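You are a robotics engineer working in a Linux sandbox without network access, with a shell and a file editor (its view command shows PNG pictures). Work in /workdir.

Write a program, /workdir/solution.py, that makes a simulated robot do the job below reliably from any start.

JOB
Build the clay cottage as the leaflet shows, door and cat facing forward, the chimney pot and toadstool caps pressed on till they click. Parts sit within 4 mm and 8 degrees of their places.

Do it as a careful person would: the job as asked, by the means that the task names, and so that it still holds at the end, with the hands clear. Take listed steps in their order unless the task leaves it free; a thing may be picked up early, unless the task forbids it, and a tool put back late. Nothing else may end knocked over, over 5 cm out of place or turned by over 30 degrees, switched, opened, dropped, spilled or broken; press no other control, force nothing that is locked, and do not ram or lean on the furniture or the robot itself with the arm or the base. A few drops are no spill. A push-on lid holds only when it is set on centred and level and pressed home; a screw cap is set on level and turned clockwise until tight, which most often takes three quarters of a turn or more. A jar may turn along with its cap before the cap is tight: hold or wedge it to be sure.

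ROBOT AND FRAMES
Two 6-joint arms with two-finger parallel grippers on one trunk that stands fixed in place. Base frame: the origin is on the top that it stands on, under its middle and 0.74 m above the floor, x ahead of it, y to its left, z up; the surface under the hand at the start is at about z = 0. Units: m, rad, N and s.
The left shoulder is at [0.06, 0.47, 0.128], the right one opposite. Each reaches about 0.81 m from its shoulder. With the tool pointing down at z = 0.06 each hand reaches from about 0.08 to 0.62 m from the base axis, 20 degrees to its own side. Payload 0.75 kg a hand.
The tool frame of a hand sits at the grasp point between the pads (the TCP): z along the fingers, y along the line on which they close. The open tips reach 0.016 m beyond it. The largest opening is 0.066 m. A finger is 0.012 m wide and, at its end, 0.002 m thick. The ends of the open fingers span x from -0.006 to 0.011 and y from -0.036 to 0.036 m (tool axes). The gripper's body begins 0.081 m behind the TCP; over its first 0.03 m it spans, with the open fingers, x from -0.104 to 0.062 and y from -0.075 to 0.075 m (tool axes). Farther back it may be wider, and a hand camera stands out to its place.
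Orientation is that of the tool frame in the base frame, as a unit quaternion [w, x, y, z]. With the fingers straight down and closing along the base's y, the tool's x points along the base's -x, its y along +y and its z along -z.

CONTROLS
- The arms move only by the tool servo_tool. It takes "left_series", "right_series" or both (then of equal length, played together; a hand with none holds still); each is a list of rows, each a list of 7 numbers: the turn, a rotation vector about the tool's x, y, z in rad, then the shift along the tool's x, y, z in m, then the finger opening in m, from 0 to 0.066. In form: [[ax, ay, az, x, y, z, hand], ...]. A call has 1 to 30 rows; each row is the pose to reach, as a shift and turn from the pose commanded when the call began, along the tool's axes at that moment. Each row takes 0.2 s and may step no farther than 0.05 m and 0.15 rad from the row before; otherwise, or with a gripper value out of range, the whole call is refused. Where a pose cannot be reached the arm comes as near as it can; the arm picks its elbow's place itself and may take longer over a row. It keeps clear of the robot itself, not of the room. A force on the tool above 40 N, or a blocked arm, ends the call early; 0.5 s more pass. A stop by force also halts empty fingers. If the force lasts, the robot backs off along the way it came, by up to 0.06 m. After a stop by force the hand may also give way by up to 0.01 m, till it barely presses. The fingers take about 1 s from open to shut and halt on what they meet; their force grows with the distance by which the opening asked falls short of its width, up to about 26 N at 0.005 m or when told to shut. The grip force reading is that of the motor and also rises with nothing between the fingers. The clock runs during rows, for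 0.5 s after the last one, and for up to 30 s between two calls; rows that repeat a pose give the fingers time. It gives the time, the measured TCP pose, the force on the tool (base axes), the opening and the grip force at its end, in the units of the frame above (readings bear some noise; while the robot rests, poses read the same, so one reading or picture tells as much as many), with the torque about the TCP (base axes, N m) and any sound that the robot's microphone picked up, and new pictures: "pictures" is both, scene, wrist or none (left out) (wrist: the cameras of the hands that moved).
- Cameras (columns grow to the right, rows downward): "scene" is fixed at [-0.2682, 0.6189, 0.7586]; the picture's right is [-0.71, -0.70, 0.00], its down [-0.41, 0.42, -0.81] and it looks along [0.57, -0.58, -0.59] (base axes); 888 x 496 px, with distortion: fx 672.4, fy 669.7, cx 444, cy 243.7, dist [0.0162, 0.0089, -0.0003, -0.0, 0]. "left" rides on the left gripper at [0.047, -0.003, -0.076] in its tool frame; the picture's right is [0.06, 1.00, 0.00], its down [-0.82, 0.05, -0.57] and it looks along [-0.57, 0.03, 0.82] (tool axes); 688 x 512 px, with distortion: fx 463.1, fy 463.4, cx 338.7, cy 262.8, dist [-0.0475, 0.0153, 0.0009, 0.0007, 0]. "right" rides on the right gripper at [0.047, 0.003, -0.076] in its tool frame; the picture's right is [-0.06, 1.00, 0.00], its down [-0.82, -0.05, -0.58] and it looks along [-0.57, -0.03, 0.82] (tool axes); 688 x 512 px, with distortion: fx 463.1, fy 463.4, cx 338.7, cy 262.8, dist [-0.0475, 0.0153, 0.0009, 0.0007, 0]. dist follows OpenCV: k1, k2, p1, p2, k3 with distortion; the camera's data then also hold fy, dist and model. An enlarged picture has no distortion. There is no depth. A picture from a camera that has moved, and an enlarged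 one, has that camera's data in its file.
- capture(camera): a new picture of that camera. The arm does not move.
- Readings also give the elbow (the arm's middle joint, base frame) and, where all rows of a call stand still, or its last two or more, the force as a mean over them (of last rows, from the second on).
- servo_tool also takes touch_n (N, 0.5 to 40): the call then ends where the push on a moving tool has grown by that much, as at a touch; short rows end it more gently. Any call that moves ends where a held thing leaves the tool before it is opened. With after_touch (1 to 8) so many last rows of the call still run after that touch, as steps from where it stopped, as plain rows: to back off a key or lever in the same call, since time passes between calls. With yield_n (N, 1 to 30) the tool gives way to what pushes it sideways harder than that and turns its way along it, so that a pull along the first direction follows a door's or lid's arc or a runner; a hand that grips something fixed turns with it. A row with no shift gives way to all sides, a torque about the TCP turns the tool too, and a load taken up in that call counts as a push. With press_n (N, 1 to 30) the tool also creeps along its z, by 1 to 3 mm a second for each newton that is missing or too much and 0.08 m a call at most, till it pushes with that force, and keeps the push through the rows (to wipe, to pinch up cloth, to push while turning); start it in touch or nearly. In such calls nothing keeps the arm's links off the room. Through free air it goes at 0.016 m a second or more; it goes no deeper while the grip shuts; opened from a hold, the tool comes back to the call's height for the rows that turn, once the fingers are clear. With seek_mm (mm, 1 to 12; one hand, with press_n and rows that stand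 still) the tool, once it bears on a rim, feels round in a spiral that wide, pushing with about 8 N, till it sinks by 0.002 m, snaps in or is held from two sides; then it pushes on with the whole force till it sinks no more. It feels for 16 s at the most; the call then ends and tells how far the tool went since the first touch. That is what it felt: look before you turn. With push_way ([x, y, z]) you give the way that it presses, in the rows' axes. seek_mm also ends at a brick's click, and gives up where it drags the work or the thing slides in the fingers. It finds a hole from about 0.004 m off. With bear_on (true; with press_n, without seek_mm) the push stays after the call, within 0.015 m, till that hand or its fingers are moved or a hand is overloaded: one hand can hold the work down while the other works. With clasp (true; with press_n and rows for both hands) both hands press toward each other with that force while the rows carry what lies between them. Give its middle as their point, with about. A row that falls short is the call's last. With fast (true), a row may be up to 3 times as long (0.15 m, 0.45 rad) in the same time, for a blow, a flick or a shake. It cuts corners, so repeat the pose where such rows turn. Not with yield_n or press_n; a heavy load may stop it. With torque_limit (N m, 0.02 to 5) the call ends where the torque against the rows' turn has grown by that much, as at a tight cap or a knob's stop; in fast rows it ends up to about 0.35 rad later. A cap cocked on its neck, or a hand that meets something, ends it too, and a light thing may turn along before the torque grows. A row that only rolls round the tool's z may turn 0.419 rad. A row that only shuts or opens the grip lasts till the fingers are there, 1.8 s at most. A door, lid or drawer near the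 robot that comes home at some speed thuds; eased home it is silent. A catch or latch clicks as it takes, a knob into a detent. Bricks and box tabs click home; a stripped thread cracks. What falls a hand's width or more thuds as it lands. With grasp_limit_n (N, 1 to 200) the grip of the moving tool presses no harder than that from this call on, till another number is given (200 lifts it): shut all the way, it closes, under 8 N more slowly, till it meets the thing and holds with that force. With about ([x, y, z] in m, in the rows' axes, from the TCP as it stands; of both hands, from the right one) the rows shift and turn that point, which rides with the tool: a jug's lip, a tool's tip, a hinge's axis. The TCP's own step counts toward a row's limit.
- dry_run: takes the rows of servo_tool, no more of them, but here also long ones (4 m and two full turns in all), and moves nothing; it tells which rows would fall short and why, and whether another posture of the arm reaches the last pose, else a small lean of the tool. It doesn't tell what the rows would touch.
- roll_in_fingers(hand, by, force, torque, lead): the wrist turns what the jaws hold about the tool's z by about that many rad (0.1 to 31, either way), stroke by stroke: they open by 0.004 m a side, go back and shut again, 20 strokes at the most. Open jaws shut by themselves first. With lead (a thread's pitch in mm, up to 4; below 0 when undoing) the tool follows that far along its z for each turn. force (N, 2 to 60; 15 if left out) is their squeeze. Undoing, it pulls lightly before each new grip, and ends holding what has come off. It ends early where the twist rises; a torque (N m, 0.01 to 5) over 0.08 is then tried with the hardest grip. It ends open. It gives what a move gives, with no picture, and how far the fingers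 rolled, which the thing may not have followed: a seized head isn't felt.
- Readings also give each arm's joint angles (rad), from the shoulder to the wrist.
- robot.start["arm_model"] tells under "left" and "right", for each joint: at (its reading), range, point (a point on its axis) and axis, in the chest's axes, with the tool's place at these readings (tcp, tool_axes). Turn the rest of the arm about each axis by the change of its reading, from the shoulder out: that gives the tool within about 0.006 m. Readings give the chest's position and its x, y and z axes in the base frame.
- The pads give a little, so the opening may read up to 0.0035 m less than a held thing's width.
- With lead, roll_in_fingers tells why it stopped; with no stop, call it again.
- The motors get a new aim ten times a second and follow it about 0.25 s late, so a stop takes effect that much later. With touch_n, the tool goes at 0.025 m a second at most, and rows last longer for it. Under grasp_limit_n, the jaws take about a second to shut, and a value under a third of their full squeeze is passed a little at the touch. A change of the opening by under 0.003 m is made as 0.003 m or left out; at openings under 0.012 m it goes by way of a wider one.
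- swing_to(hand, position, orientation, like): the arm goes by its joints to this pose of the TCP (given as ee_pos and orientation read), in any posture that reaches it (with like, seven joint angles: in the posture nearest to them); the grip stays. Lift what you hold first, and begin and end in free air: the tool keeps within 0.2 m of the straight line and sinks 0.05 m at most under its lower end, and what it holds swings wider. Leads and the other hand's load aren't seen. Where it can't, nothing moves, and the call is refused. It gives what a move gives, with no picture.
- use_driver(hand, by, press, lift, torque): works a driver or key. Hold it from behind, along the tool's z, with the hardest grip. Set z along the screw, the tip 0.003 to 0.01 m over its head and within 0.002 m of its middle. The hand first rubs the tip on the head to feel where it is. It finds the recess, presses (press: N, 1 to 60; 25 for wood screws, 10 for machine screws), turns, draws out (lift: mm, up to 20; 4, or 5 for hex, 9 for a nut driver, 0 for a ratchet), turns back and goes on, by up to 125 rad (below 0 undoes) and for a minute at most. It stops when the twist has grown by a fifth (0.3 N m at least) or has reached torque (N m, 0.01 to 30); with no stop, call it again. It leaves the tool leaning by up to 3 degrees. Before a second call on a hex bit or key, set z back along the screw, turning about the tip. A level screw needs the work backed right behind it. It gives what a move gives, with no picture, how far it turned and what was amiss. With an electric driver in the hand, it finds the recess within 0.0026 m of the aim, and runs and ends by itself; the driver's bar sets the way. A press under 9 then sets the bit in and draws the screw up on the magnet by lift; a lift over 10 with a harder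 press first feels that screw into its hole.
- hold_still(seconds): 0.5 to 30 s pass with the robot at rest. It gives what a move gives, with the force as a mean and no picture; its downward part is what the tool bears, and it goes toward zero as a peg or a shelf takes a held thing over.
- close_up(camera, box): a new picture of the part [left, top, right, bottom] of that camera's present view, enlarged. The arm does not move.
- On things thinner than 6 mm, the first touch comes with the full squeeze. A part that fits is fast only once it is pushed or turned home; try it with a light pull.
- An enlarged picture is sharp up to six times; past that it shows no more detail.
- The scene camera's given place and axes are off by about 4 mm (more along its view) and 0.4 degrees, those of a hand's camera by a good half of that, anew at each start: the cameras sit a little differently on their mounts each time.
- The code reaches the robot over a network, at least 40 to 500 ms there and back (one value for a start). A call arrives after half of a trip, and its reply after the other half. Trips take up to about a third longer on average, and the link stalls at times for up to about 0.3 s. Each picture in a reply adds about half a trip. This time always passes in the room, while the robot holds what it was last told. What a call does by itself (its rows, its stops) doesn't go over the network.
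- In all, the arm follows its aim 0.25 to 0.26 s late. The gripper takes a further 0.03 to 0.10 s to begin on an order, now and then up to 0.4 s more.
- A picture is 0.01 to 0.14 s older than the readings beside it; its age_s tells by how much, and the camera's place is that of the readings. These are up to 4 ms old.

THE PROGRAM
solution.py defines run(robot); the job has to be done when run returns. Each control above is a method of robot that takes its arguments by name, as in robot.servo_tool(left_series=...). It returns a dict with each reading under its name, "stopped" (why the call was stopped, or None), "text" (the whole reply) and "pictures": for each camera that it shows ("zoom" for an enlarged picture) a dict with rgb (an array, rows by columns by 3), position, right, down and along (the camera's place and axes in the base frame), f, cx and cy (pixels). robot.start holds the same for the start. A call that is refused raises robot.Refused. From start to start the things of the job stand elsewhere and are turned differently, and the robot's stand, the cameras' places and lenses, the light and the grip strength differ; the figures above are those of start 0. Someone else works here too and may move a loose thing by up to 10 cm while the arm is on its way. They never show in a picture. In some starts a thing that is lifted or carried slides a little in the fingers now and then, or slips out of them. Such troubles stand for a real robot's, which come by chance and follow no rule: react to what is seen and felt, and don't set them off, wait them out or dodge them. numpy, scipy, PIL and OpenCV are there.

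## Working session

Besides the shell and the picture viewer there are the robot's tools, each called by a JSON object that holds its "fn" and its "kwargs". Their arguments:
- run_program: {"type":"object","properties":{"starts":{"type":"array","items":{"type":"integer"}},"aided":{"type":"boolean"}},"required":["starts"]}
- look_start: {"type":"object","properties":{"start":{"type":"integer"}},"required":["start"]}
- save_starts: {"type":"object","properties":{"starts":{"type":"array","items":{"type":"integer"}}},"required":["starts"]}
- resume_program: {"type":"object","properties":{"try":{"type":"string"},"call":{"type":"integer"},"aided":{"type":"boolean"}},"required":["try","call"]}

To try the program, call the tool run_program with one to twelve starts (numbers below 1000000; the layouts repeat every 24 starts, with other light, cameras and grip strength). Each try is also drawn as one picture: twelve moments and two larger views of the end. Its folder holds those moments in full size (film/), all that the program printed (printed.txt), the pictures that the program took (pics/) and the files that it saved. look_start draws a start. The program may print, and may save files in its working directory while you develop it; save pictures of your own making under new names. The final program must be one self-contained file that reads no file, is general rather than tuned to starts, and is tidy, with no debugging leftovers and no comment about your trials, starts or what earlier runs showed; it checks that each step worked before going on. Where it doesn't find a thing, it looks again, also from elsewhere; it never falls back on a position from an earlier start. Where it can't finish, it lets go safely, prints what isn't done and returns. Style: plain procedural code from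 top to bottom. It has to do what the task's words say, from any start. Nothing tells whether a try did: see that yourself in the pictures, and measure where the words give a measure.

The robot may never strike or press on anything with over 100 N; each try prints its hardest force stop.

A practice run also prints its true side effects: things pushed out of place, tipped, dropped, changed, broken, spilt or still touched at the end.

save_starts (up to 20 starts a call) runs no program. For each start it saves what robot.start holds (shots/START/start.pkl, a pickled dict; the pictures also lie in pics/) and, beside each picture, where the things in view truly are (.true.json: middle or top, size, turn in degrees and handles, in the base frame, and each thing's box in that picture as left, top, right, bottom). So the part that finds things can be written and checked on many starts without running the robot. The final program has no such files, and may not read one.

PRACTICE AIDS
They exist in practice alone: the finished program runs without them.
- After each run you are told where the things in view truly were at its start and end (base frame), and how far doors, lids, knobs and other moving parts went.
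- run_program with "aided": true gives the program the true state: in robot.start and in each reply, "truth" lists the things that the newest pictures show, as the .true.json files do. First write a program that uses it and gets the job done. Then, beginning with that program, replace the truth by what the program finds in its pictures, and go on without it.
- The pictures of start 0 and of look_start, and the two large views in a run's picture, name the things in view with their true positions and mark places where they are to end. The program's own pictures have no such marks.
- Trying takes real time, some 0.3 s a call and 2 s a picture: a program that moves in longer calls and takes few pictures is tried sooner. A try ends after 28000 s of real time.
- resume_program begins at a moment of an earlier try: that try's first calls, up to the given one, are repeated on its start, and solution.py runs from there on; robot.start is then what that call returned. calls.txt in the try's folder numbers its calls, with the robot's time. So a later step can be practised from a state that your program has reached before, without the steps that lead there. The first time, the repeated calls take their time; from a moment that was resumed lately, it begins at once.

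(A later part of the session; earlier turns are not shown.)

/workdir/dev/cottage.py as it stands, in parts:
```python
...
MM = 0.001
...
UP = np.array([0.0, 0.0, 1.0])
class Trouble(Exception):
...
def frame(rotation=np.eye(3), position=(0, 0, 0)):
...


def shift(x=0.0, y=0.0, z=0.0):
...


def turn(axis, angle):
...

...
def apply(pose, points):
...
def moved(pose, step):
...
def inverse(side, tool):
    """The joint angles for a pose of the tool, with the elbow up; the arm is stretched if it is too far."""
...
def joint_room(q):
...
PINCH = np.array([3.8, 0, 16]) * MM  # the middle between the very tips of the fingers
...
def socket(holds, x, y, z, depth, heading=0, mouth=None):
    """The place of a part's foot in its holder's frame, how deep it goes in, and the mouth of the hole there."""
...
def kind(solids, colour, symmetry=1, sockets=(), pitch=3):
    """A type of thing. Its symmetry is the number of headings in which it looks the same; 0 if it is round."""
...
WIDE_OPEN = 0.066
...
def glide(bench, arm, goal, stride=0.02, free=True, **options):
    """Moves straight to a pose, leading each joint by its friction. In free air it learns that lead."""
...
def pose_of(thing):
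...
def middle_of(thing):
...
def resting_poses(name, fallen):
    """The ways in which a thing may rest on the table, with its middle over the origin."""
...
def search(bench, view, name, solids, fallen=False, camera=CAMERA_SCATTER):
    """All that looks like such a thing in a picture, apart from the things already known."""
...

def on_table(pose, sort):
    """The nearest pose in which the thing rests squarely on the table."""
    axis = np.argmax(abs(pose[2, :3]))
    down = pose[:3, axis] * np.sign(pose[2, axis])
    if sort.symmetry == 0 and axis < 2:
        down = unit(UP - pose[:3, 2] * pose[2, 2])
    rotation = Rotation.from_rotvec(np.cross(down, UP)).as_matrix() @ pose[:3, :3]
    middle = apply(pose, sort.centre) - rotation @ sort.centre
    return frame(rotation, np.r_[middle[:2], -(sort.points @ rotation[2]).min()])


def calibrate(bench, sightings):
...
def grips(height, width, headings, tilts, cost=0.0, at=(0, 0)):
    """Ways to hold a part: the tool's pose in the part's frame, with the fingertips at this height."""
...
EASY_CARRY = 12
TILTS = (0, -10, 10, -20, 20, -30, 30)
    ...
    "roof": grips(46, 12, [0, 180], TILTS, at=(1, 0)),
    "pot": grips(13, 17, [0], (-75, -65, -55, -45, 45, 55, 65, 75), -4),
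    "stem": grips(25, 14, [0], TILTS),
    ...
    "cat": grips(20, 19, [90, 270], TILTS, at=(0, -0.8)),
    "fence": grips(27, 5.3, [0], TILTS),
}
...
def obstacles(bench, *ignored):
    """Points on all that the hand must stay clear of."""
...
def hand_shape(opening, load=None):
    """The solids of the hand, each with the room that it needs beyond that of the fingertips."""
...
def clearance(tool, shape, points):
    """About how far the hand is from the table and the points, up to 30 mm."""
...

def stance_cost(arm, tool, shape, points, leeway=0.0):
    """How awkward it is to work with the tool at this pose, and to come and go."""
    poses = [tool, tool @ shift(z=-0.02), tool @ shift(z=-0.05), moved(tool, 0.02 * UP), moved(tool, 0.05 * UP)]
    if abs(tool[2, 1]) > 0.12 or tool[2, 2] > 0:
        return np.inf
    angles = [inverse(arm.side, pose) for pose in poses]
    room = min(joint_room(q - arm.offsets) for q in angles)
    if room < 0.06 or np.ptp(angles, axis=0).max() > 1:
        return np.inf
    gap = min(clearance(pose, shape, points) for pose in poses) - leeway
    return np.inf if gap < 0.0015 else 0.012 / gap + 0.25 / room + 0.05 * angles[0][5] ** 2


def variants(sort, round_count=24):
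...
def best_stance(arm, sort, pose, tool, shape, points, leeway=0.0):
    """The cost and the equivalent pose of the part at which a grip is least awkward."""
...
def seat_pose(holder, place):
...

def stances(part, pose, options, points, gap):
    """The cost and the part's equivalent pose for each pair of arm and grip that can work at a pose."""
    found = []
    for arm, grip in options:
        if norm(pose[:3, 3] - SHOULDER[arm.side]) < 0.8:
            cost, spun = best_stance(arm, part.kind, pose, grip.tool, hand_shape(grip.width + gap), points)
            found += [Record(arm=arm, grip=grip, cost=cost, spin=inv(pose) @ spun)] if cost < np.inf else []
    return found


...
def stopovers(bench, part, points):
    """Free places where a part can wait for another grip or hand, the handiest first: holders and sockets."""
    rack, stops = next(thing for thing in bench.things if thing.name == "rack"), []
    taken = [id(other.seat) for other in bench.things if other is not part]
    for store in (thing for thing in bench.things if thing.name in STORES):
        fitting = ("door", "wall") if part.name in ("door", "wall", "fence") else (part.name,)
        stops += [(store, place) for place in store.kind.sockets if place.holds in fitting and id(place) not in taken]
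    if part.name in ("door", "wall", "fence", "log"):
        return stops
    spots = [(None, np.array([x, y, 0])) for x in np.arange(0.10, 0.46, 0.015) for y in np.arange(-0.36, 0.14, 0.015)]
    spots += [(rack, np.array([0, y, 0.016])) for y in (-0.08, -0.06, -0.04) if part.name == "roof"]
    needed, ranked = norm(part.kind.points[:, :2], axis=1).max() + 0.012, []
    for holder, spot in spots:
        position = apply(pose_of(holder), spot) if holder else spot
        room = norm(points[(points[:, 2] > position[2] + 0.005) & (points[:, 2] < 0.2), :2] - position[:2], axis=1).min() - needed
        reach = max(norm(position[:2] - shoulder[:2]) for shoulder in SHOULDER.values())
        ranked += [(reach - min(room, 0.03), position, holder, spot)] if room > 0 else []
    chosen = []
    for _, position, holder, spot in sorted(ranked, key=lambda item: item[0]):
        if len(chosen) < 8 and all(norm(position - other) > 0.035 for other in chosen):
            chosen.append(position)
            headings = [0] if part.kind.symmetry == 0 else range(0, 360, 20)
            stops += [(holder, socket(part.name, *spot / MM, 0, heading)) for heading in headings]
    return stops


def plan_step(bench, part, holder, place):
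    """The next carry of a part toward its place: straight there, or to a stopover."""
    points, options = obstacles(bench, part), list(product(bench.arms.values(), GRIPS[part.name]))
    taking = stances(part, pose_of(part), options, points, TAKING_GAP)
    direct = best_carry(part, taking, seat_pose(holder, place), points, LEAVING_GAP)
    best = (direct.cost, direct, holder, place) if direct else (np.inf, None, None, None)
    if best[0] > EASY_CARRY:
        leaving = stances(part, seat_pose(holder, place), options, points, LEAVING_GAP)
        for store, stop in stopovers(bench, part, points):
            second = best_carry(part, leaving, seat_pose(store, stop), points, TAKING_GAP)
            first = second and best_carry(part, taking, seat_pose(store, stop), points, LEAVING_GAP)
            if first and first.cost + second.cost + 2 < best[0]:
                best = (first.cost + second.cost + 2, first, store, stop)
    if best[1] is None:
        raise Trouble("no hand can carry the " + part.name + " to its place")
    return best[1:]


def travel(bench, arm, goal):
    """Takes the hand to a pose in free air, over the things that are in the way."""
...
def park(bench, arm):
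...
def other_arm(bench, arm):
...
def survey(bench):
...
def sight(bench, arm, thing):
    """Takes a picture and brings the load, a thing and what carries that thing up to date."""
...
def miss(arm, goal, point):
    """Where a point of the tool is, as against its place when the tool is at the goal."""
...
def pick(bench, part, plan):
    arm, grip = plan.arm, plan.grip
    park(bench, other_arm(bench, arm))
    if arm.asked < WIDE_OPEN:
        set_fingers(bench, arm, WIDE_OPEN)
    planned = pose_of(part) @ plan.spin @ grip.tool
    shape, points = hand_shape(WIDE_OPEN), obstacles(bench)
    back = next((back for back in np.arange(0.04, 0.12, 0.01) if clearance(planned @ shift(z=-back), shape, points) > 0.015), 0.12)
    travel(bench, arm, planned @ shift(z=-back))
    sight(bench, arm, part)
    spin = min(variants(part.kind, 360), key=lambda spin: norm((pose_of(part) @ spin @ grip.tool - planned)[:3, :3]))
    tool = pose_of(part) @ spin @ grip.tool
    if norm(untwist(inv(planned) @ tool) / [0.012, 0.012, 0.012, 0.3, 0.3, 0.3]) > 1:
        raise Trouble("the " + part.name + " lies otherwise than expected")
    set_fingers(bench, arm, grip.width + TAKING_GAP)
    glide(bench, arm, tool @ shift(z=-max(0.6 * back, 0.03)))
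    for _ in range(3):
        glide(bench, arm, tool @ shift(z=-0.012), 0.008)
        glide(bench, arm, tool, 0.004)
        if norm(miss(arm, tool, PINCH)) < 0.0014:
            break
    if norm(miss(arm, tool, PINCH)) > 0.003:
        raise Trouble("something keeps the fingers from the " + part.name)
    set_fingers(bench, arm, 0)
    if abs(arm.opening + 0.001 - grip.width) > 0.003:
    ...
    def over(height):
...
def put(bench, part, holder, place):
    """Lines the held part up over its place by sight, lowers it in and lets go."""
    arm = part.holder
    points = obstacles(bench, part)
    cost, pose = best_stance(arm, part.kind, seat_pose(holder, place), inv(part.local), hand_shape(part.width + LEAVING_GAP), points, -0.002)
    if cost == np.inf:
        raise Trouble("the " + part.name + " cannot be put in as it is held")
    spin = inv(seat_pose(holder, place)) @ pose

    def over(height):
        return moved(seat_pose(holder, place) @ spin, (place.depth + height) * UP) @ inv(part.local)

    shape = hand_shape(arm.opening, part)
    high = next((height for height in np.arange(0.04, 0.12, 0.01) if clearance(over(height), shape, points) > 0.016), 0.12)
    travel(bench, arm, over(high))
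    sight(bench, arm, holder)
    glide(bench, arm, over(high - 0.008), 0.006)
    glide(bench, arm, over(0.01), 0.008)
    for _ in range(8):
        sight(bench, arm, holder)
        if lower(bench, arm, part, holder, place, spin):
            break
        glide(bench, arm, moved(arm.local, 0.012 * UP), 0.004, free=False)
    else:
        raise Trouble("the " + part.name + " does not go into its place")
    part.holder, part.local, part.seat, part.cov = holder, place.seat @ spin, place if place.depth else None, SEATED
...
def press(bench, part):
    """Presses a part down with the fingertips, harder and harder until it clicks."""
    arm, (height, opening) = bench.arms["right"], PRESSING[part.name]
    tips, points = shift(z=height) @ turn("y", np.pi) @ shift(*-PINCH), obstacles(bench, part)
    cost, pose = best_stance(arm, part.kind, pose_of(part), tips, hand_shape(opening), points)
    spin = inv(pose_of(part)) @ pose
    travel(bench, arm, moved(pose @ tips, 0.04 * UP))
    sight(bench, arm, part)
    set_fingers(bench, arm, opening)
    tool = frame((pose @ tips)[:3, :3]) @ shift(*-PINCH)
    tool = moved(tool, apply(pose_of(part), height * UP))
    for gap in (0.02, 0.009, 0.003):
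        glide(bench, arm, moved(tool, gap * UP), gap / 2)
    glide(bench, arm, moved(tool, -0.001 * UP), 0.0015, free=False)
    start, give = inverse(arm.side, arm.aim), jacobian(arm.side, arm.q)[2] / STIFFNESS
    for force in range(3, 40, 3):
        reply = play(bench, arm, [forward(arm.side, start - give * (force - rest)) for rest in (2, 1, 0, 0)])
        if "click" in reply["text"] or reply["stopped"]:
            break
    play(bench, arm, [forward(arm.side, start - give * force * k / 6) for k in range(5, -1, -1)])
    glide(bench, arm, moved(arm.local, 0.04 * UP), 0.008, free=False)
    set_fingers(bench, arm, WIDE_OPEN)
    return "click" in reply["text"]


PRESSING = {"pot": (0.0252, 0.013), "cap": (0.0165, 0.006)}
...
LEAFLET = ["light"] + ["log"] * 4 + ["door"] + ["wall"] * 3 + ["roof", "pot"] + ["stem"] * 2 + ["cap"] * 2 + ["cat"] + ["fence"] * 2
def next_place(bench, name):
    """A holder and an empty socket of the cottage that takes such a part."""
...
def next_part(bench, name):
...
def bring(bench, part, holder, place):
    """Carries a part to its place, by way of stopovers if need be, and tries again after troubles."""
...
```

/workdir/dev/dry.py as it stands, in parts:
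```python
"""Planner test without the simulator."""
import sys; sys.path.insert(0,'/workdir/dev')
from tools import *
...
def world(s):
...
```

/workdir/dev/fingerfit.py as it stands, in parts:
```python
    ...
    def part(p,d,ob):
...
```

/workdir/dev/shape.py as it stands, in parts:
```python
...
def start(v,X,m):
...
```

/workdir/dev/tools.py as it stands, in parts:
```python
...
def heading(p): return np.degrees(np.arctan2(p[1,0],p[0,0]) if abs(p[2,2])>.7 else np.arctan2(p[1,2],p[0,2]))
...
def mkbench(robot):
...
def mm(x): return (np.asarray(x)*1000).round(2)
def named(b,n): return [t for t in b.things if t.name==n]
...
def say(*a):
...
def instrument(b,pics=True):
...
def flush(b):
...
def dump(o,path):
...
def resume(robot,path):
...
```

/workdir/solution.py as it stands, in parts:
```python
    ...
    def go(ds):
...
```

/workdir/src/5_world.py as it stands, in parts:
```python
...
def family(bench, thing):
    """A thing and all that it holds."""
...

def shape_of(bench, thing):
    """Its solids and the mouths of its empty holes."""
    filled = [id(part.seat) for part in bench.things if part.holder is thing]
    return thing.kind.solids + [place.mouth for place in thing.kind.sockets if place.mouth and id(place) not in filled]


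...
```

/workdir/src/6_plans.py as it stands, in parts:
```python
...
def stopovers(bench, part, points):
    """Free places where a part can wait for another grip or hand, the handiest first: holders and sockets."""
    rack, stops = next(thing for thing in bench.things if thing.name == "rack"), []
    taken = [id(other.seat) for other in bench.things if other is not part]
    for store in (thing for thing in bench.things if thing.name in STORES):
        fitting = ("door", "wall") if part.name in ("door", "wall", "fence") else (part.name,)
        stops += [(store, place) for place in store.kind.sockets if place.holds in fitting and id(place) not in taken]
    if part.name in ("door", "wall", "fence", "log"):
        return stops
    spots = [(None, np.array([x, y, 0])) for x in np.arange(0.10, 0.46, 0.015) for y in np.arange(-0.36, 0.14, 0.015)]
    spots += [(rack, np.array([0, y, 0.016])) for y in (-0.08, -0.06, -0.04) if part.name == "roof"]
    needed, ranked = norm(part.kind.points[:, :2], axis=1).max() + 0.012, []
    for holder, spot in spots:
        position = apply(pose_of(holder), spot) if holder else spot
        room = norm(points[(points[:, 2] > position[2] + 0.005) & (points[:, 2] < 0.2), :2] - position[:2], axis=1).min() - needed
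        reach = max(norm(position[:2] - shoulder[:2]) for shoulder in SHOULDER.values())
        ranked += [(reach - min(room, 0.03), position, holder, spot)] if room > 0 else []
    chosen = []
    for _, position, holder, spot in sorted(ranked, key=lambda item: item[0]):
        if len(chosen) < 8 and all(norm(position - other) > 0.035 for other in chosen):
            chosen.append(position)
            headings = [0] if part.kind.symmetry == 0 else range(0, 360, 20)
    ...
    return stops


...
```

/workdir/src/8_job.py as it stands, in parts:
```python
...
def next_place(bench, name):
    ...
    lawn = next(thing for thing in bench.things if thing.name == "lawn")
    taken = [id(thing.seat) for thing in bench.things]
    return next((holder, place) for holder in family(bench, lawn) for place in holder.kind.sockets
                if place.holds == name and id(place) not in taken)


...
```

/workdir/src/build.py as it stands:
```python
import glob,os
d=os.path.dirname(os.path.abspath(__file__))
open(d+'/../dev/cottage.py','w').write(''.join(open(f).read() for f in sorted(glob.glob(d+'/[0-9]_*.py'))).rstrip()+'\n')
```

```bash
cd /workdir && python3 - <<'E'
def sub(path,a,b,cnt=1):
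    s=open(path).read(); assert a in s,(path,a); open(path,'w').write(s.replace(a,b,cnt))
sub('src/5_world.py','''def shape_of(bench, thing):
    """Its solids and the mouths of its empty holes."""
    filled = [id(part.seat) for part in bench.things if part.holder is thing]
    return thing.kind.solids + [place.mouth for place in thing.kind.sockets if place.mouth and id(place) not in filled]
''','''def empty_sockets(bench, thing):
    filled = [id(part.seat) for part in bench.things if part.holder is thing]
    return [place for place in thing.kind.sockets if id(place) not in filled]


def shape_of(bench, thing):
    """Its solids and the mouths of its empty holes."""
    return thing.kind.solids + [place.mouth for place in empty_sockets(bench, thing) if place.mouth]
''')
sub('src/8_job.py','''    taken = [id(thing.seat) for thing in bench.things]
    return next((holder, place) for holder in family(bench, lawn) for place in holder.kind.sockets
                if place.holds == name and id(place) not in taken)''','''    return next((holder, place) for holder in family(bench, lawn) for place in empty_sockets(bench, holder) if place.holds == name)''')
sub('src/6_plans.py','''    taken = [id(other.seat) for other in bench.things if other is not part]
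''','')
sub('src/6_plans.py','for place in store.kind.sockets if place.holds in fitting and id(place) not in taken]','for place in empty_sockets(bench, store) if place.holds in fitting]')
E
python3 src/build.py; export OMP_NUM_THREADS=1 OPENBLAS_NUM_THREADS=1; (timeout 550 python3 dev/dry.py 0 2 4 6 8 10 2>&1 | uniq -c > /tmp/d0.txt &  timeout 550 python3 dev/dry.py 1 3 5 7 9 11 2>&1 | uniq -c > /tmp/d1.txt; wait); cat /tmp/d0.txt /tmp/d1.txt
```

```text
      1    !! unreachable [ 168.93 -111.43  169.93] [-1.39  0.97  0.2   0.01  1.8  -0.04]
      1    !! unreachable [ 169.56 -114.85  163.42] [-1.39  0.98  0.2   0.01  1.79 -0.04]
     16 Trying again: no hand can carry the fence to its place
      1 0 54s lightR0:6 logR0:2 logR0:2 logR0:2 logR0:2 doorR0:2 wallR0:2 wallR10:3 wallL10:3 roofR30:4 potR45:5 stemR20:3 stemR20:3 capR10:5 capR10:5 catR10:4 FAIL fence FAIL fence
      1    !! unreachable [278.   -53.12 170.55] [-1.24  0.97  0.2   0.18  1.93 -1.24]
     16 Trying again: no hand can carry the fence to its place
      1 2 61s lightL10:8 logR0:2 logR0:2 logR0:2 logR0:1 doorR0:2 wallL20:3 wallL10:3 wallL0:2>rack wallR0:2 roofR20:2 potR45:4 stemR20:3 stemR20:3 capR0:5 capR10:5 catR10:4 FAIL fence FAIL fence
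      1    !! unreachable [350.79 -85.61 170.64] [-1.06  0.98  0.2  -0.08  1.62  0.21]
      8 Trying again: no hand can carry the pot to its place
     16 Trying again: no hand can carry the fence to its place
      1 4 309s lightL20:11 logR0:2 logR0:2 logR0:2 logR0:2 doorR0:2 wallL20:4 wallL0:2>rack wallR0:2 wallL0:2>rack wallR0:2 roofL10:2>table roofR0:2 FAIL pot stemR20:3 stemR20:3 capR0:5 capR10:5 catR20:5 FAIL fence FAIL fence
      1    !! unreachable [337.79 -55.85 164.16] [-1.25  1.02  0.2   0.53  1.79  1.9 ]
      1    !! unreachable [340.18 -63.08 158.96] [-1.25  1.03  0.2   0.53  1.78  1.9 ]
     16 Trying again: no hand can carry the fence to its place
      1 6 54s lightR0:6 logR0:2 logR0:2 logR0:2 logR0:2 doorR0:2 wallR20:4 wallL30:6 wallL0:2>rack wallR0:2 roofL30:3 potR55:7 stemR20:3 stemR20:3 capR0:5 capR10:5 catR10:4 FAIL fence FAIL fence
      1    !! unreachable [358.53 -53.48 170.37] [-1.15  0.99  0.2   0.29  1.75 -0.87]
      1    !! unreachable [359.5  -55.62 163.33] [-1.15  0.96  0.27  0.28  1.7  -0.89]
      8 Trying again: no hand can carry the pot to its place
     16 Trying again: no hand can carry the fence to its place
      1 1 236s lightR10:8 logR0:2 logR0:2 logR0:2 logR0:2 doorR0:2 wallR20:4 wallL20:4 wallL0:2>rack wallR0:2 roofL30:4 FAIL pot stemR20:3 stemR20:3 capR10:5 capR0:4 catR10:4 FAIL fence FAIL fence
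     16 Trying again: no hand can carry the fence to its place
      1 3 52s lightL10:9 logR0:2 logR0:2 logR0:2 logR0:1 doorR10:3 wallL10:3 wallL10:3 wallL20:3 roofR20:3 potL45:4 stemR20:3 stemR20:3 capR10:5 capR10:5 catR10:4 FAIL fence FAIL fence
     16 Trying again: no hand can carry the fence to its place
      1 5 92s lightR0:7 logR0:2 logR0:2 logR0:2 logR0:1 doorR0:2 wallR20:4 wallL30:5 wallL30:4 roofR30:4 potR55:6 stemR20:4 stemR20:3 capR10:5 capR10:5 catR0:2>table catR10:3 FAIL fence FAIL fence
      1    !! unreachable [263.68 -83.02 170.35] [-1.2   0.97  0.2  -0.06  1.81  0.34]
      1    !! unreachable [264.58 -85.33 163.42] [-1.2   0.94  0.27 -0.06  1.76  0.34]
      1    !! unreachable [300.4  -46.48 170.84] [-1.19  0.97  0.2   0.17  1.91 -1.15]
     16 Trying again: no hand can carry the fence to its place
      1 7 63s lightL10:8 logR0:2 logR0:2 logR0:2 logR0:1 doorL10:3 wallL20:3 wallL10:3 wallL0:2>rack wallR10:2 roofL20:3 potR45:6 stemR20:3 stemR20:3 capR0:4 capR10:5 catR10:5 FAIL fence FAIL fence
     16 Trying again: no hand can carry the fence to its place
      1 9 61s lightR0:6 logR0:2 logR0:2 logR0:2 logR0:1 doorR0:2 wallL20:3 wallL10:3 wallL0:2>rack wallR0:2 roofL20:3 potR65:6 stemR20:3 stemR20:3 capR10:5 capR0:5 catR10:4 FAIL fence FAIL fence
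```

```bash
cd /workdir && cat > /tmp/ed.py <<'E'
def sub(path,a,b,cnt=1):
    path='/workdir/src/'+[f for f in __import__('os').listdir('/workdir/src') if f.startswith(str(path))][0]
    s=open(path).read(); assert a in s,(path,a); open(path,'w').write(s.replace(a,b,cnt))
def redef(path,name,text):
    import re
    path='/workdir/src/'+[f for f in __import__('os').listdir('/workdir/src') if f.startswith(str(path))][0]
    s=open(path).read(); a=s.index('def '+name+'('); m=re.search(r'\n\n\n(?=\S)|\n*\Z',s[a:]); 
    open(path,'w').write(s[:a]+text.strip('\n')+s[a+m.start():])
E
cp /tmp/ed.py dev/ed.py; python3 - <<'E'
import sys; sys.path.insert(0,'/workdir/dev')
from ed import *
sub(6,'''    "fence": grips(27, 5.3, [0], TILTS),''','''    "fence": grips(29, 43.7, [90], TILTS + (-40, 40)),''')
sub(6,'''(-75, -65, -55, -45, 45, 55, 65, 75), -4)''','''(-75, -65, -55, -45, 45, 55, 65, 75), -4) + grips(13, 17, [0], (90,), -11) + grips(13, 17, [0], TILTS[:3])''')
redef(6,'stance_cost','''
def stance_cost(arm, tool, shape, points, leeway=0.0):
    """How awkward it is to work with the tool at this pose, and to come and go."""
    if abs(tool[2, 1]) > 0.12 or tool[2, 2] > 0.01:
        return np.inf
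    poses = [tool, tool @ shift(z=-0.02), tool @ shift(z=-0.05), moved(tool, 0.02 * UP), moved(tool, 0.05 * UP)]
    angles = [inverse(arm.side, pose) for pose in poses + [moved(tool, min(0.1, 0.19 - tool[2, 3]) * UP)]]
    room = min(joint_room(q - arm.offsets) for q in angles)
    if room < 0.06 or np.ptp(angles, axis=0).max() > 1:
        return np.inf
    gap = min(clearance(pose, shape, points) for pose in poses) - leeway
    return np.inf if gap < 0.0015 else 0.012 / gap + 0.35 / room + 0.05 * angles[0][5] ** 2
''')
sub(6,'''            headings = [0] if part.kind.symmetry == 0 else range(0, 360, 20)
            stops += [(holder, socket(part.name, *spot / MM, 0, heading)) for heading in headings]
''','''            stops += [(holder, Record(seat=moved(rest, spot), depth=0)) for rest in rests]
''')
sub(6,'''    chosen = []
''','''    chosen, rests = [], resting_poses(part.name, False)
''')
sub(6,'''        for store, stop in stopovers(bench, part, points):
''','''        for tried, (store, stop) in enumerate(stopovers(bench, part, points)):
            if best[0] < EASY_CARRY + tried / 2 and tried >= 6:
                break
''')
sub(5,'''    rotation = Rotation.from_rotvec(np.cross(down, UP)).as_matrix() @ pose[:3, :3]
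''','''    rotation = Rotation.from_rotvec(np.cross(down, UP)).as_matrix() @ pose[:3, :3]
''')
redef(5,'on_table','''
def on_table(pose, sort):
    """The nearest pose in which the thing rests squarely on the table."""
    axis = np.argmax(abs(pose[2, :3]))
    up = pose[:3, axis] * np.sign(pose[2, axis])
    rotation = Rotation.from_rotvec(np.cross(up, UP)).as_matrix() @ pose[:3, :3]
    if sort.symmetry == 0 and axis < 2:
        rotation = (turn("z", np.arctan2(pose[1, 2], pose[0, 2])) @ turn("y", np.pi / 2))[:3, :3]
    middle = apply(pose, sort.centre) - rotation @ sort.centre
    return frame(rotation, np.r_[middle[:2], -(sort.points @ rotation[2]).min()])
''')
sub(6,'''def stances(part''','''def standoff(arm, poses, shape, points):
    """The first of these poses that is well clear of everything, or else the last that the arm reaches."""
    poses = [pose for pose in poses if joint_room(inverse(arm.side, pose) - arm.offsets) > 0.03] or poses[:1]
    return next((pose for pose in poses if clearance(pose, shape, points) > 0.012), poses[-1])


def stances(part''')
sub(7,'''    shape, points = hand_shape(WIDE_OPEN), obstacles(bench)
    back = next((back for back in np.arange(0.04, 0.12, 0.01) if clearance(planned @ shift(z=-back), shape, points) > 0.015), 0.12)
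    travel(bench, arm, planned @ shift(z=-back))
''','''    travel(bench, arm, standoff(arm, [planned @ shift(z=-back) for back in np.arange(0.04, 0.12, 0.01)], hand_shape(WIDE_OPEN), obstacles(bench)))
''')
sub(7,'''    glide(bench, arm, tool @ shift(z=-max(0.6 * back, 0.03)))
''','''    glide(bench, arm, tool @ shift(z=-0.028))
''')
sub(7,'''    shape = hand_shape(arm.opening, part)
    high = next((height for height in np.arange(0.04, 0.12, 0.01) if clearance(over(height), shape, points) > 0.016), 0.12)
    travel(bench, arm, over(high))
    sight(bench, arm, holder)
    glide(bench, arm, over(high - 0.008), 0.006)
''','''    travel(bench, arm, standoff(arm, [over(height) for height in np.arange(0.04, 0.1, 0.01)], hand_shape(arm.opening, part), points))
    sight(bench, arm, holder)
    glide(bench, arm, over(miss(arm, over(0), part.local[:3, 3])[2] - 0.007), 0.004)
''')
sub(7,'''    arm, (height, opening) = bench.arms["right"], PRESSING[part.name]
''','''    height, opening = PRESSING[part.name]
''')
sub(7,'''    cost, pose = best_stance(arm, part.kind, pose_of(part), tips, hand_shape(opening), points)
    spin = inv(pose_of(part)) @ pose
    travel(bench, arm, moved(pose @ tips, 0.04 * UP))
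''','''    options = list(product(bench.arms.values(), grips(height / MM, opening / MM, [0], TILTS)))
    plan = min(stances(part, pose_of(part), options, points, 0), key=lambda plan: plan.cost + 3 * plan.grip.cost)
    arm, tool = plan.arm, pose_of(part) @ plan.spin @ plan.grip.tool
    park(bench, other_arm(bench, arm))
    travel(bench, arm, moved(tool, 0.04 * UP))
''')
sub(7,'''    tips, points = shift(z=height) @ turn("y", np.pi) @ shift(*-PINCH), obstacles(bench, part)
''','''    points = obstacles(bench, part)
''')
sub(7,'''    tool = frame((pose @ tips)[:3, :3]) @ shift(*-PINCH)
    tool = moved(tool, apply(pose_of(part), height * UP))
''','''    tool = moved(tool, apply(pose_of(part), height * UP) - apply(tool, PINCH))
''')
E
python3 src/build.py; export OMP_NUM_THREADS=1 OPENBLAS_NUM_THREADS=1; (timeout 550 python3 dev/dry.py 0 2 4 6 8 10 12 2>&1 | uniq -c > /tmp/d0.txt &  timeout 550 python3 dev/dry.py 1 3 5 7 9 11 13 2>&1 | uniq -c > /tmp/d1.txt; wait); cat /tmp/d0.txt /tmp/d1.txt | sed 's/logR0:[12] //g'
```

```text
      1 0 58s lightR0:7 logR0:3 doorR0:3 wallR0:3 wallL20:4 wallL20:3 roofR30:7 potR45:6 stemR20:3 stemR20:4 capR10:5 capR10:5 catR10:4 fenceR30:5 fenceR30:6
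      1 2 56s lightL10:10 logR0:3 doorR10:4 wallL20:5 wallL20:5 wallL0:2>rack wallR10:3 roofL20:3 potR65:8 stemR20:3 stemR20:3 capR0:5 capR10:5 catR10:4 fenceL10:3 fenceR40:7
      8 Trying again: no hand can carry the pot to its place
      1 4 382s lightL20:11 logR0:3 doorR10:4 wallL30:5 wallL0:2>rack wallR10:3 wallL0:2>rack wallR10:3 roofL10:2>rack roofR10:3 FAIL pot stemR20:3 stemR20:3 capR10:5 capR10:5 catR20:5 fenceR40:6 fenceR40:8
      1 6 50s lightR0:7 logR0:3 logR10:2 doorR10:4 wallL30:6 wallL0:2>rack wallR10:3 wallL0:2>rack wallR10:3 roofL30:4 potR55:8 stemR20:3 stemR20:3 capR10:5 capR10:5 catR10:4 fenceL30:5 fenceR40:8
      8 Trying again: no hand can carry the pot to its place
      1 1 282s lightR10:10 logR0:3 logR10:2 doorR10:4 wallR30:8 wallL30:5 wallL0:2>rack wallR10:3 roofL30:6 FAIL pot stemR20:4 stemR20:4 capR10:5 capR0:5 catR10:4 fenceL10:3 fenceL40:7
      1 3 55s lightL10:10 doorR20:4 wallL20:4 wallL20:4 wallL30:4 roofR30:4 potL45:4 stemR20:3 stemR20:4 capR10:6 capR10:5 catR10:4 fenceR40:8 fenceL10:3>rack fenceR10:4
      1 5 62s lightR0:7 doorR10:4 wallR30:8 wallL30:7 wallL30:5 roofR30:4 potR55:6 stemR20:4 stemR20:4 capR10:5 capR0:5 catR0:3>table catR10:4 fenceL20:4 fenceL10:4
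      1 7 57s lightL10:10 doorL20:4 wallL30:5 wallL20:4 wallL0:2>rack wallR20:4 roofL20:3 potR65:7 stemR20:3 stemR20:3 capR0:5 capR10:5 catR10:6 fenceL10:3 fenceL0:3>rack fenceR20:4
      1 9 57s lightR0:6 logR0:3 doorL20:4 wallL20:5 wallL20:4 wallL0:2>rack wallR10:3 roofL20:4 potR90:7 stemR20:4 stemR20:4 capR10:5 capR0:5 catR10:4 fenceL10:3 fenceR40:8
```

```bash
cd /workdir && cat > /tmp/t5.py <<'E'
import sys; sys.path.insert(0,'/workdir/dev')
from dry import *
for s in map(int,sys.argv[1:]):
    b=world(s)
    for name in C.LEAFLET[:10]:
        part=C.next_part(b,name); h,p=C.next_place(b,name); part.holder,part.local,part.seat=h,p.seat,p
    part=C.next_part(b,'pot'); h,p=C.next_place(b,'pot'); pts=obstacles(b,part); opts=list(product(b.arms.values(),GRIPS['pot']))
    f=lambda L:' '.join('%s%d:%.1f'%(x.arm.side[0],round(np.degrees(np.arctan2(x.grip.tool[0,2],-x.grip.tool[2,2]))),x.cost) for x in L)
    print(s,mm(middle_of(part)),round(heading(part.local)),'take',f(stances(part,pose_of(part),opts,pts,.012)),'\n    leave',f(stances(part,seat_pose(h,p),opts,pts,.008)))
E
python3 /tmp/t5.py 0 1 4 6 8 10 13
```

```text
0 [ 397.26 -485.89    9.4 ] -97 take r-75:1.7 r-65:1.8 r-55:2.0 r-45:2.2 r45:7.3 r55:1.7 r65:1.7 r75:1.7 r90:1.6 
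    leave l-75:2.1 l-65:2.1 l-55:2.2 l-45:2.2 l45:2.2 l55:2.3 l65:2.3 l75:2.3 l90:2.7 l-10:2.9 l10:2.6 r-45:4.1 r45:2.7 r55:5.0 r0:2.1 r-10:2.2 r10:2.0
1 [ 443.13 -195.59    9.4 ] -165 take  
    leave l-45:7.2 l45:5.6 l55:6.2 r-75:2.8 r-65:2.0 r-55:2.1 r-45:2.1 r45:2.2 r55:2.3 r65:2.2 r75:2.3 r90:2.7 r0:2.2 r-10:2.3 r10:2.0
4 [ 446.33 -109.81    9.4 ] 64 take  
    leave l-75:3.6 l-65:3.0 l-55:2.5 l-45:2.6 l45:2.3 l55:2.5 l65:3.1 l75:3.2 l90:7.6 r-65:2.1 r-55:2.1 r-45:2.1 r45:2.3 r55:2.4 r65:2.4 r75:2.4 r90:3.8 r0:2.2 r-10:2.3 r10:2.0
6 [ 393.94 -318.35    9.4 ] -134 take r-75:1.9 r-65:2.8 r-55:4.7 r55:6.4 r65:3.1 r75:2.4 r90:2.8 
    leave l-65:6.1 l-55:4.2 l-45:4.4 l45:3.8 l55:3.1 l65:4.2 l75:4.3 r-65:3.4 r-55:2.1 r-45:2.1 r45:2.2 r55:2.3 r65:2.4 r75:2.4 r90:4.1 r0:2.2 r-10:2.3 r10:2.0
8 [  59.66 -243.36    9.4 ] 165 take r-75:1.9 r-65:2.1 r-55:2.4 r-45:2.8 r45:7.4 r55:1.8 r65:1.7 r75:1.7 r90:1.7 
    leave r-75:2.1 r-65:2.0 r-55:2.0 r-45:2.0 r45:2.2 r55:2.3 r65:2.3 r75:2.4 r90:3.0 r0:2.1 r-10:2.2 r10:2.0
10 [ 383.15 -357.95    9.4 ] -153 take r-75:2.1 r-65:4.2 r65:5.1 
    leave l-75:2.4 l-65:2.1 l-55:2.3 l-45:2.3 l45:2.2 l55:2.3 l65:2.3 l75:2.6 l90:3.2 r-65:2.0 r-55:2.0 r-45:2.1 r45:2.1 r55:2.2 r65:2.3 r75:2.4 r90:3.2 r0:2.2 r-10:2.2 r10:2.0
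13 [ 129.24 -173.79    9.4 ] -8 take r-75:1.8 r-65:1.9 r-55:2.6 r90:1.6 
    leave l-75:2.3 l-65:2.3 l-55:2.4 l-45:2.4 l45:2.3 l55:2.4 l65:2.4 l75:2.4 l90:2.8 r-75:2.0 r-65:2.0 r-55:2.1 r-45:2.1 r45:2.2 r55:2.2 r65:2.3 r75:2.3 r90:2.8 r0:2.2 r-10:2.3 r10:2.0
```

```bash
cd /workdir && python3 - <<'E'
import sys; sys.path.insert(0,'/workdir/dev')
from ed import *
sub(6,'''grips(13, 17, [0], (90,), -11) + grips(13, 17, [0], TILTS[:3])''','''grips(13, 17, [0], (-110, -90, 90, 110), -7) + grips(13, 17, [0], TILTS[:3])''')
E
python3 src/build.py; python3 /tmp/t5.py 1 4 | grep take
cat > dev/devrun.py <<'E'
import os; os.environ['OMP_NUM_THREADS']=os.environ['OPENBLAS_NUM_THREADS']='1'
import sys; sys.path.insert(0,'/workdir/dev')
from tools import *
cv2.setNumThreads(1)
def go(robot,state=None,names=None):
    b=resume(robot,state) if state else mkbench(robot)
    instrument(b)
    try:
        if not state:
            C.survey(b); say('survey',[(t.name,mm(middle_of(t))[:2].round().tolist(),round(heading(t.local))) for t in b.things if t.holder is None])
        lawn=named(b,'lawn')[0]; done=len(C.family(b,lawn))-1
        for name in (names or C.LEAFLET[done:]):
            part=C.next_part(b,name); h,p=C.next_place(b,name); C.bring(b,part,h,p)
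            if name in C.PRESSING: print('press',name,C.press(b,part))
        for a in b.arms.values(): C.park(b,a)
    except Trouble as e: print('GAVE UP',e)
    finally:
        flush(b); pickle.dump(b.robot.calls,open('calls.pkl','wb')); print('calls',len(b.robot.calls),'clock',b.robot.last['clock'])
E
cat > solution.py <<'E'
import sys; sys.path.insert(0,'/workdir/dev')
import devrun
def run(robot): devrun.go(robot)
E
```

```text
1 [ 443.13 -195.59    9.4 ] -165 take  
4 [ 446.33 -109.81    9.4 ] 64 take  
```

{"fn": "run_program", "kwargs": {"starts": [0,3]}}

```text
start 0: the program ran to its end; ended at 486 s after 260 calls; force stops 0; side effects: none; picture: runs/015_start0/film.png
truly, at the start (base frame, m): cottage lawn middle [0.162, -0.131, 0.008], turned 13.0 degrees; battery tea light middle [0.14, 0.02, 0.018], turned 72.0 degrees; blue door wall middle [0.215, 0.004, 0.039], turned 0.0 degrees; window wall middle [0.215, 0.039, 0.039], turned 0.0 degrees; window wall middle [0.215, 0.073, 0.039], turned 0.0 degrees; window wall middle [0.215, 0.107, 0.039], turned 0.0 degrees; corner log middle [0.196, -0.346, 0.039], turned -90.0 degrees; corner log middle [0.196, -0.39, 0.039], turned -90.0 degrees; corner log middle [0.244, -0.346, 0.039], turned -90.0 degrees; corner log middle [0.244, -0.39, 0.039], turned -90.0 degrees; cottage roof middle [0.383, 0.071, 0.028], turned -69.0 degrees; toadstool stem middle [0.392, -0.391, 0.023], turned 164.0 degrees; toadstool stem middle [0.221, -0.26, 0.023], turned 39.0 degrees; picket fence middle [0.215, 0.175, 0.024], turned 0.0 degrees; picket fence middle [0.215, 0.141, 0.024], turned 0.0 degrees; cat figure middle [0.329, -0.238, 0.026], turned 105.0 degrees
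truly, at the end (base frame, m): cottage lawn middle [0.162, -0.132, 0.008], turned 13.0 degrees; battery tea light middle [0.135, -0.123, 0.023], turned 179.0 degrees; blue door wall middle [0.143, -0.159, 0.039], turned 13.0 degrees; window wall middle [0.126, -0.088, 0.039], turned 14.0 degrees; window wall middle [0.215, 0.073, 0.039], turned 0.0 degrees; window wall middle [0.215, 0.107, 0.039], turned 0.0 degrees; corner log middle [0.091, -0.096, 0.039], turned -47.0 degrees; corner log middle [0.107, -0.166, 0.039], turned -17.0 degrees; corner log middle [0.161, -0.08, 0.039], turned -63.0 degrees; corner log middle [0.178, -0.149, 0.039], turned -122.0 degrees; cottage roof middle [0.383, 0.071, 0.028], turned -69.0 degrees; toadstool stem middle [0.392, -0.391, 0.023], turned 164.0 degrees; toadstool stem middle [0.221, -0.26, 0.023], turned 39.0 degrees; picket fence middle [0.215, 0.175, 0.024], turned 0.0 degrees; picket fence middle [0.215, 0.141, 0.024], turned 0.0 degrees; cat figure middle [0.329, -0.238, 0.026], turned 105.0 degrees
Trying again: the rack is not where it was
Trying again: the rack is not where it was
Trying again: the rack is not where it was
Trying again: the rack is not where it was
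Trying again: the rack is not where it was
Trying again: the rack is not where it was
Trying again: the rack is not where it was
Trying again: the rack is not where it was
GAVE UP the wall could not be fitted
calls 260 clock 485.5

start 3: the program ran to its end; ended at 719 s after 448 calls; force stops 0; side effects: cot pot is still touched; picture: runs/015_start3/film.png
truly, at the start (base frame, m): cottage lawn middle [0.295, -0.11, 0.008], turned -7.0 degrees; battery tea light middle [0.423, 0.264, 0.018], turned 67.0 degrees; blue door wall middle [0.265, 0.054, 0.039], turned 0.0 degrees; window wall middle [0.265, 0.089, 0.039], turned 0.0 degrees; window wall middle [0.265, 0.123, 0.039], turned 0.0 degrees; window wall middle [0.265, 0.157, 0.039], turned 0.0 degrees; corner log middle [0.246, -0.296, 0.039], turned -90.0 degrees; corner log middle [0.246, -0.34, 0.039], turned -90.0 degrees; corner log middle [0.294, -0.296, 0.039], turned -90.0 degrees; corner log middle [0.294, -0.34, 0.039], turned -90.0 degrees; cottage roof middle [0.38, 0.072, 0.028], turned -100.0 degrees; toadstool stem middle [0.447, -0.392, 0.023], turned 143.0 degrees; toadstool stem middle [0.355, -0.256, 0.023], turned -140.0 degrees; picket fence middle [0.265, 0.191, 0.024], turned 0.0 degrees; cat figure middle [0.061, -0.252, 0.026], turned -126.0 degrees; chimney pot middle [0.18, 0.03, 0.009], turned 137.0 degrees
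truly, at the end (base frame, m): cottage lawn middle [0.295, -0.11, 0.008], turned -7.0 degrees; blue door wall middle [0.267, -0.129, 0.039], turned -7.0 degrees; window wall middle [0.277, -0.056, 0.039], turned -7.0 degrees; window wall middle [0.236, -0.087, 0.039], turned -97.0 degrees; corner log middle [0.241, -0.051, 0.039], turned -37.0 degrees; corner log middle [0.231, -0.123, 0.039], turned -127.0 degrees; corner log middle [0.312, -0.06, 0.039], turned -86.0 degrees; corner log middle [0.303, -0.132, 0.039], turned -142.0 degrees; cottage roof middle [0.273, -0.09, 0.094], turned -7.0 degrees; toadstool stem middle [0.447, -0.392, 0.023], turned 143.0 degrees; toadstool stem middle [0.355, -0.256, 0.023], turned -140.0 degrees; picket fence middle [0.265, 0.225, 0.024], turned 0.0 degrees; picket fence middle [0.265, 0.191, 0.024], turned 0.0 degrees; cat figure middle [0.061, -0.252, 0.026], turned -126.0 degrees; chimney pot middle [0.307, -0.066, 0.164], turned 56.0 degrees; toadstool cap middle [0.429, -0.234, 0.009], turned 28.0 degrees
Trying again: the pot does not go into its place
Trying again: the lawn is not where it was
Trying again: the lawn is not where it was
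Trying again: the lawn is not where it was
Trying again: the lawn is not where it was
Trying again: the lawn is not where it was
Trying again: the lawn is not where it was
Trying again: the lawn is not where it was
GAVE UP the pot could not be fitted
calls 444 clock 718.4
```

```bash
cd /workdir/runs; grep -v glide 015_start0/log.txt | sed -n '1,40p' | cut -c1-250; echo ...; grep -v glide 015_start0/log.txt | tail -22 | head -12; grep -c 'lower True' */log.txt; grep -c 'lower False' */log.txt
```

```text
   snap #2 left
   snap #4 left
   snap #6 left
   snap #8 left
   snap #10 left
   snap #13 right
   snap #15 right
   snap #17 right
   snap #19 right
   snap #21 right
   snap #23 right
   snap #25 right
   snap #27 right
   snap #29 right
survey [('lawn', [153.0, -129.0], 13), ('rack', [206.0, 94.0], 0), ('stand', [212.0, -387.0], 0), ('roof', [373.0, 75.0], -68), ('leaflet', [547.0, -151.0], 0), ('cap', [379.0, -235.0], -9), ('cap', [324.0, -347.0], 11), ('cat', [319.0, -236.0], 105)
BRING light #30
 plan light right cost 6.7 grip 0.0 to lawn [-25.  15.   5.] cpu 4.3
  pick light #30 t=47
   snap #33 right
    obs light s0.56 n136 sh1.00 st0.6 [-0.4 -0.4  0.3] [-0.   0.  -0.6] 
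   snap #41 right
    load light s0.52 n219 sh0.87 st0.6 [ 0.1 -0.1  0.4] [-0.3  0.4 -0.3] w35.8 
  put light #41 t=88
   snap #43 right
    load light s0.48 n221 sh0.87 st0.4 [ 0.1  0.1 -0.2] [ 0.2  0.  -0.1] w35.8 
    obs lawn s0.72 n350 sh0.19 st1.1 [0.1 0.7 0.1] [0.3 0.1 0. ] 
   snap #46 right
    load light s0.43 n219 sh0.87 st0.3 [ 0.2 -0.  -0.2] [ 0.  -0.2 -0.1] w35.8 
    obs lawn s0.71 n376 sh0.16 st1.0 [-0.1  0.1  0.1] [-0.  -0.  -0.1] 
   lower True
   snap #58 right
    obs lawn s0.75 n576 sh0.35 st0.7 [ 0.3 -0.2 -0. ] [-0.1 -0.   0. ] 
    part light s0.64 n118 sh0.69 st0.7 [-0.  -0.4 -0. ] [ 0.9  0.3 -0.3]
BRING log #58
 plan log right cost 2.7 grip 0.0 to lawn [-61. -21.   5.] cpu 2.5
  pick log #58 t=119
   snap #60 right
    obs stand s0.41 n361 sh0.79 st1.1 [-0.2 -0.5 -0.7] [ 0.   0.2 -0.1] 
    part log s0.37 n71 sh0.76 st0.2 [-0.1  0.1  0.1] [-0.2 -0.1 -0. ]
   snap #68 right
...
    obs rack None [0. 0. 0.] [ 0.  0. -0.] 
    obs rack None [0. 0. 0.] [ 0.  0. -0.] (7, 6)
 plan wall left cost 4.3 grip 20.0 to lawn [-61.  15.   5.] cpu 0.3
  pick wall #248 t=464
   snap #250 left
    obs rack None [0. 0. 0.] [ 0.  0. -0.] 
    obs rack None [0. 0. 0.] [ 0.  0. -0.] (7, 6)
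 plan wall left cost 4.3 grip 20.0 to lawn [-61.  15.   5.] cpu 0.4
  pick wall #251 t=469
   snap #253 left
    obs rack None [0. 0. 0.] [ 0.  0. -0.] 
    obs rack None [0. 0. 0.] [ 0.  0. -0.] (7, 6)
015_start0/log.txt:7
015_start3/log.txt:10
015_start0/log.txt:0
015_start3/log.txt:9
```

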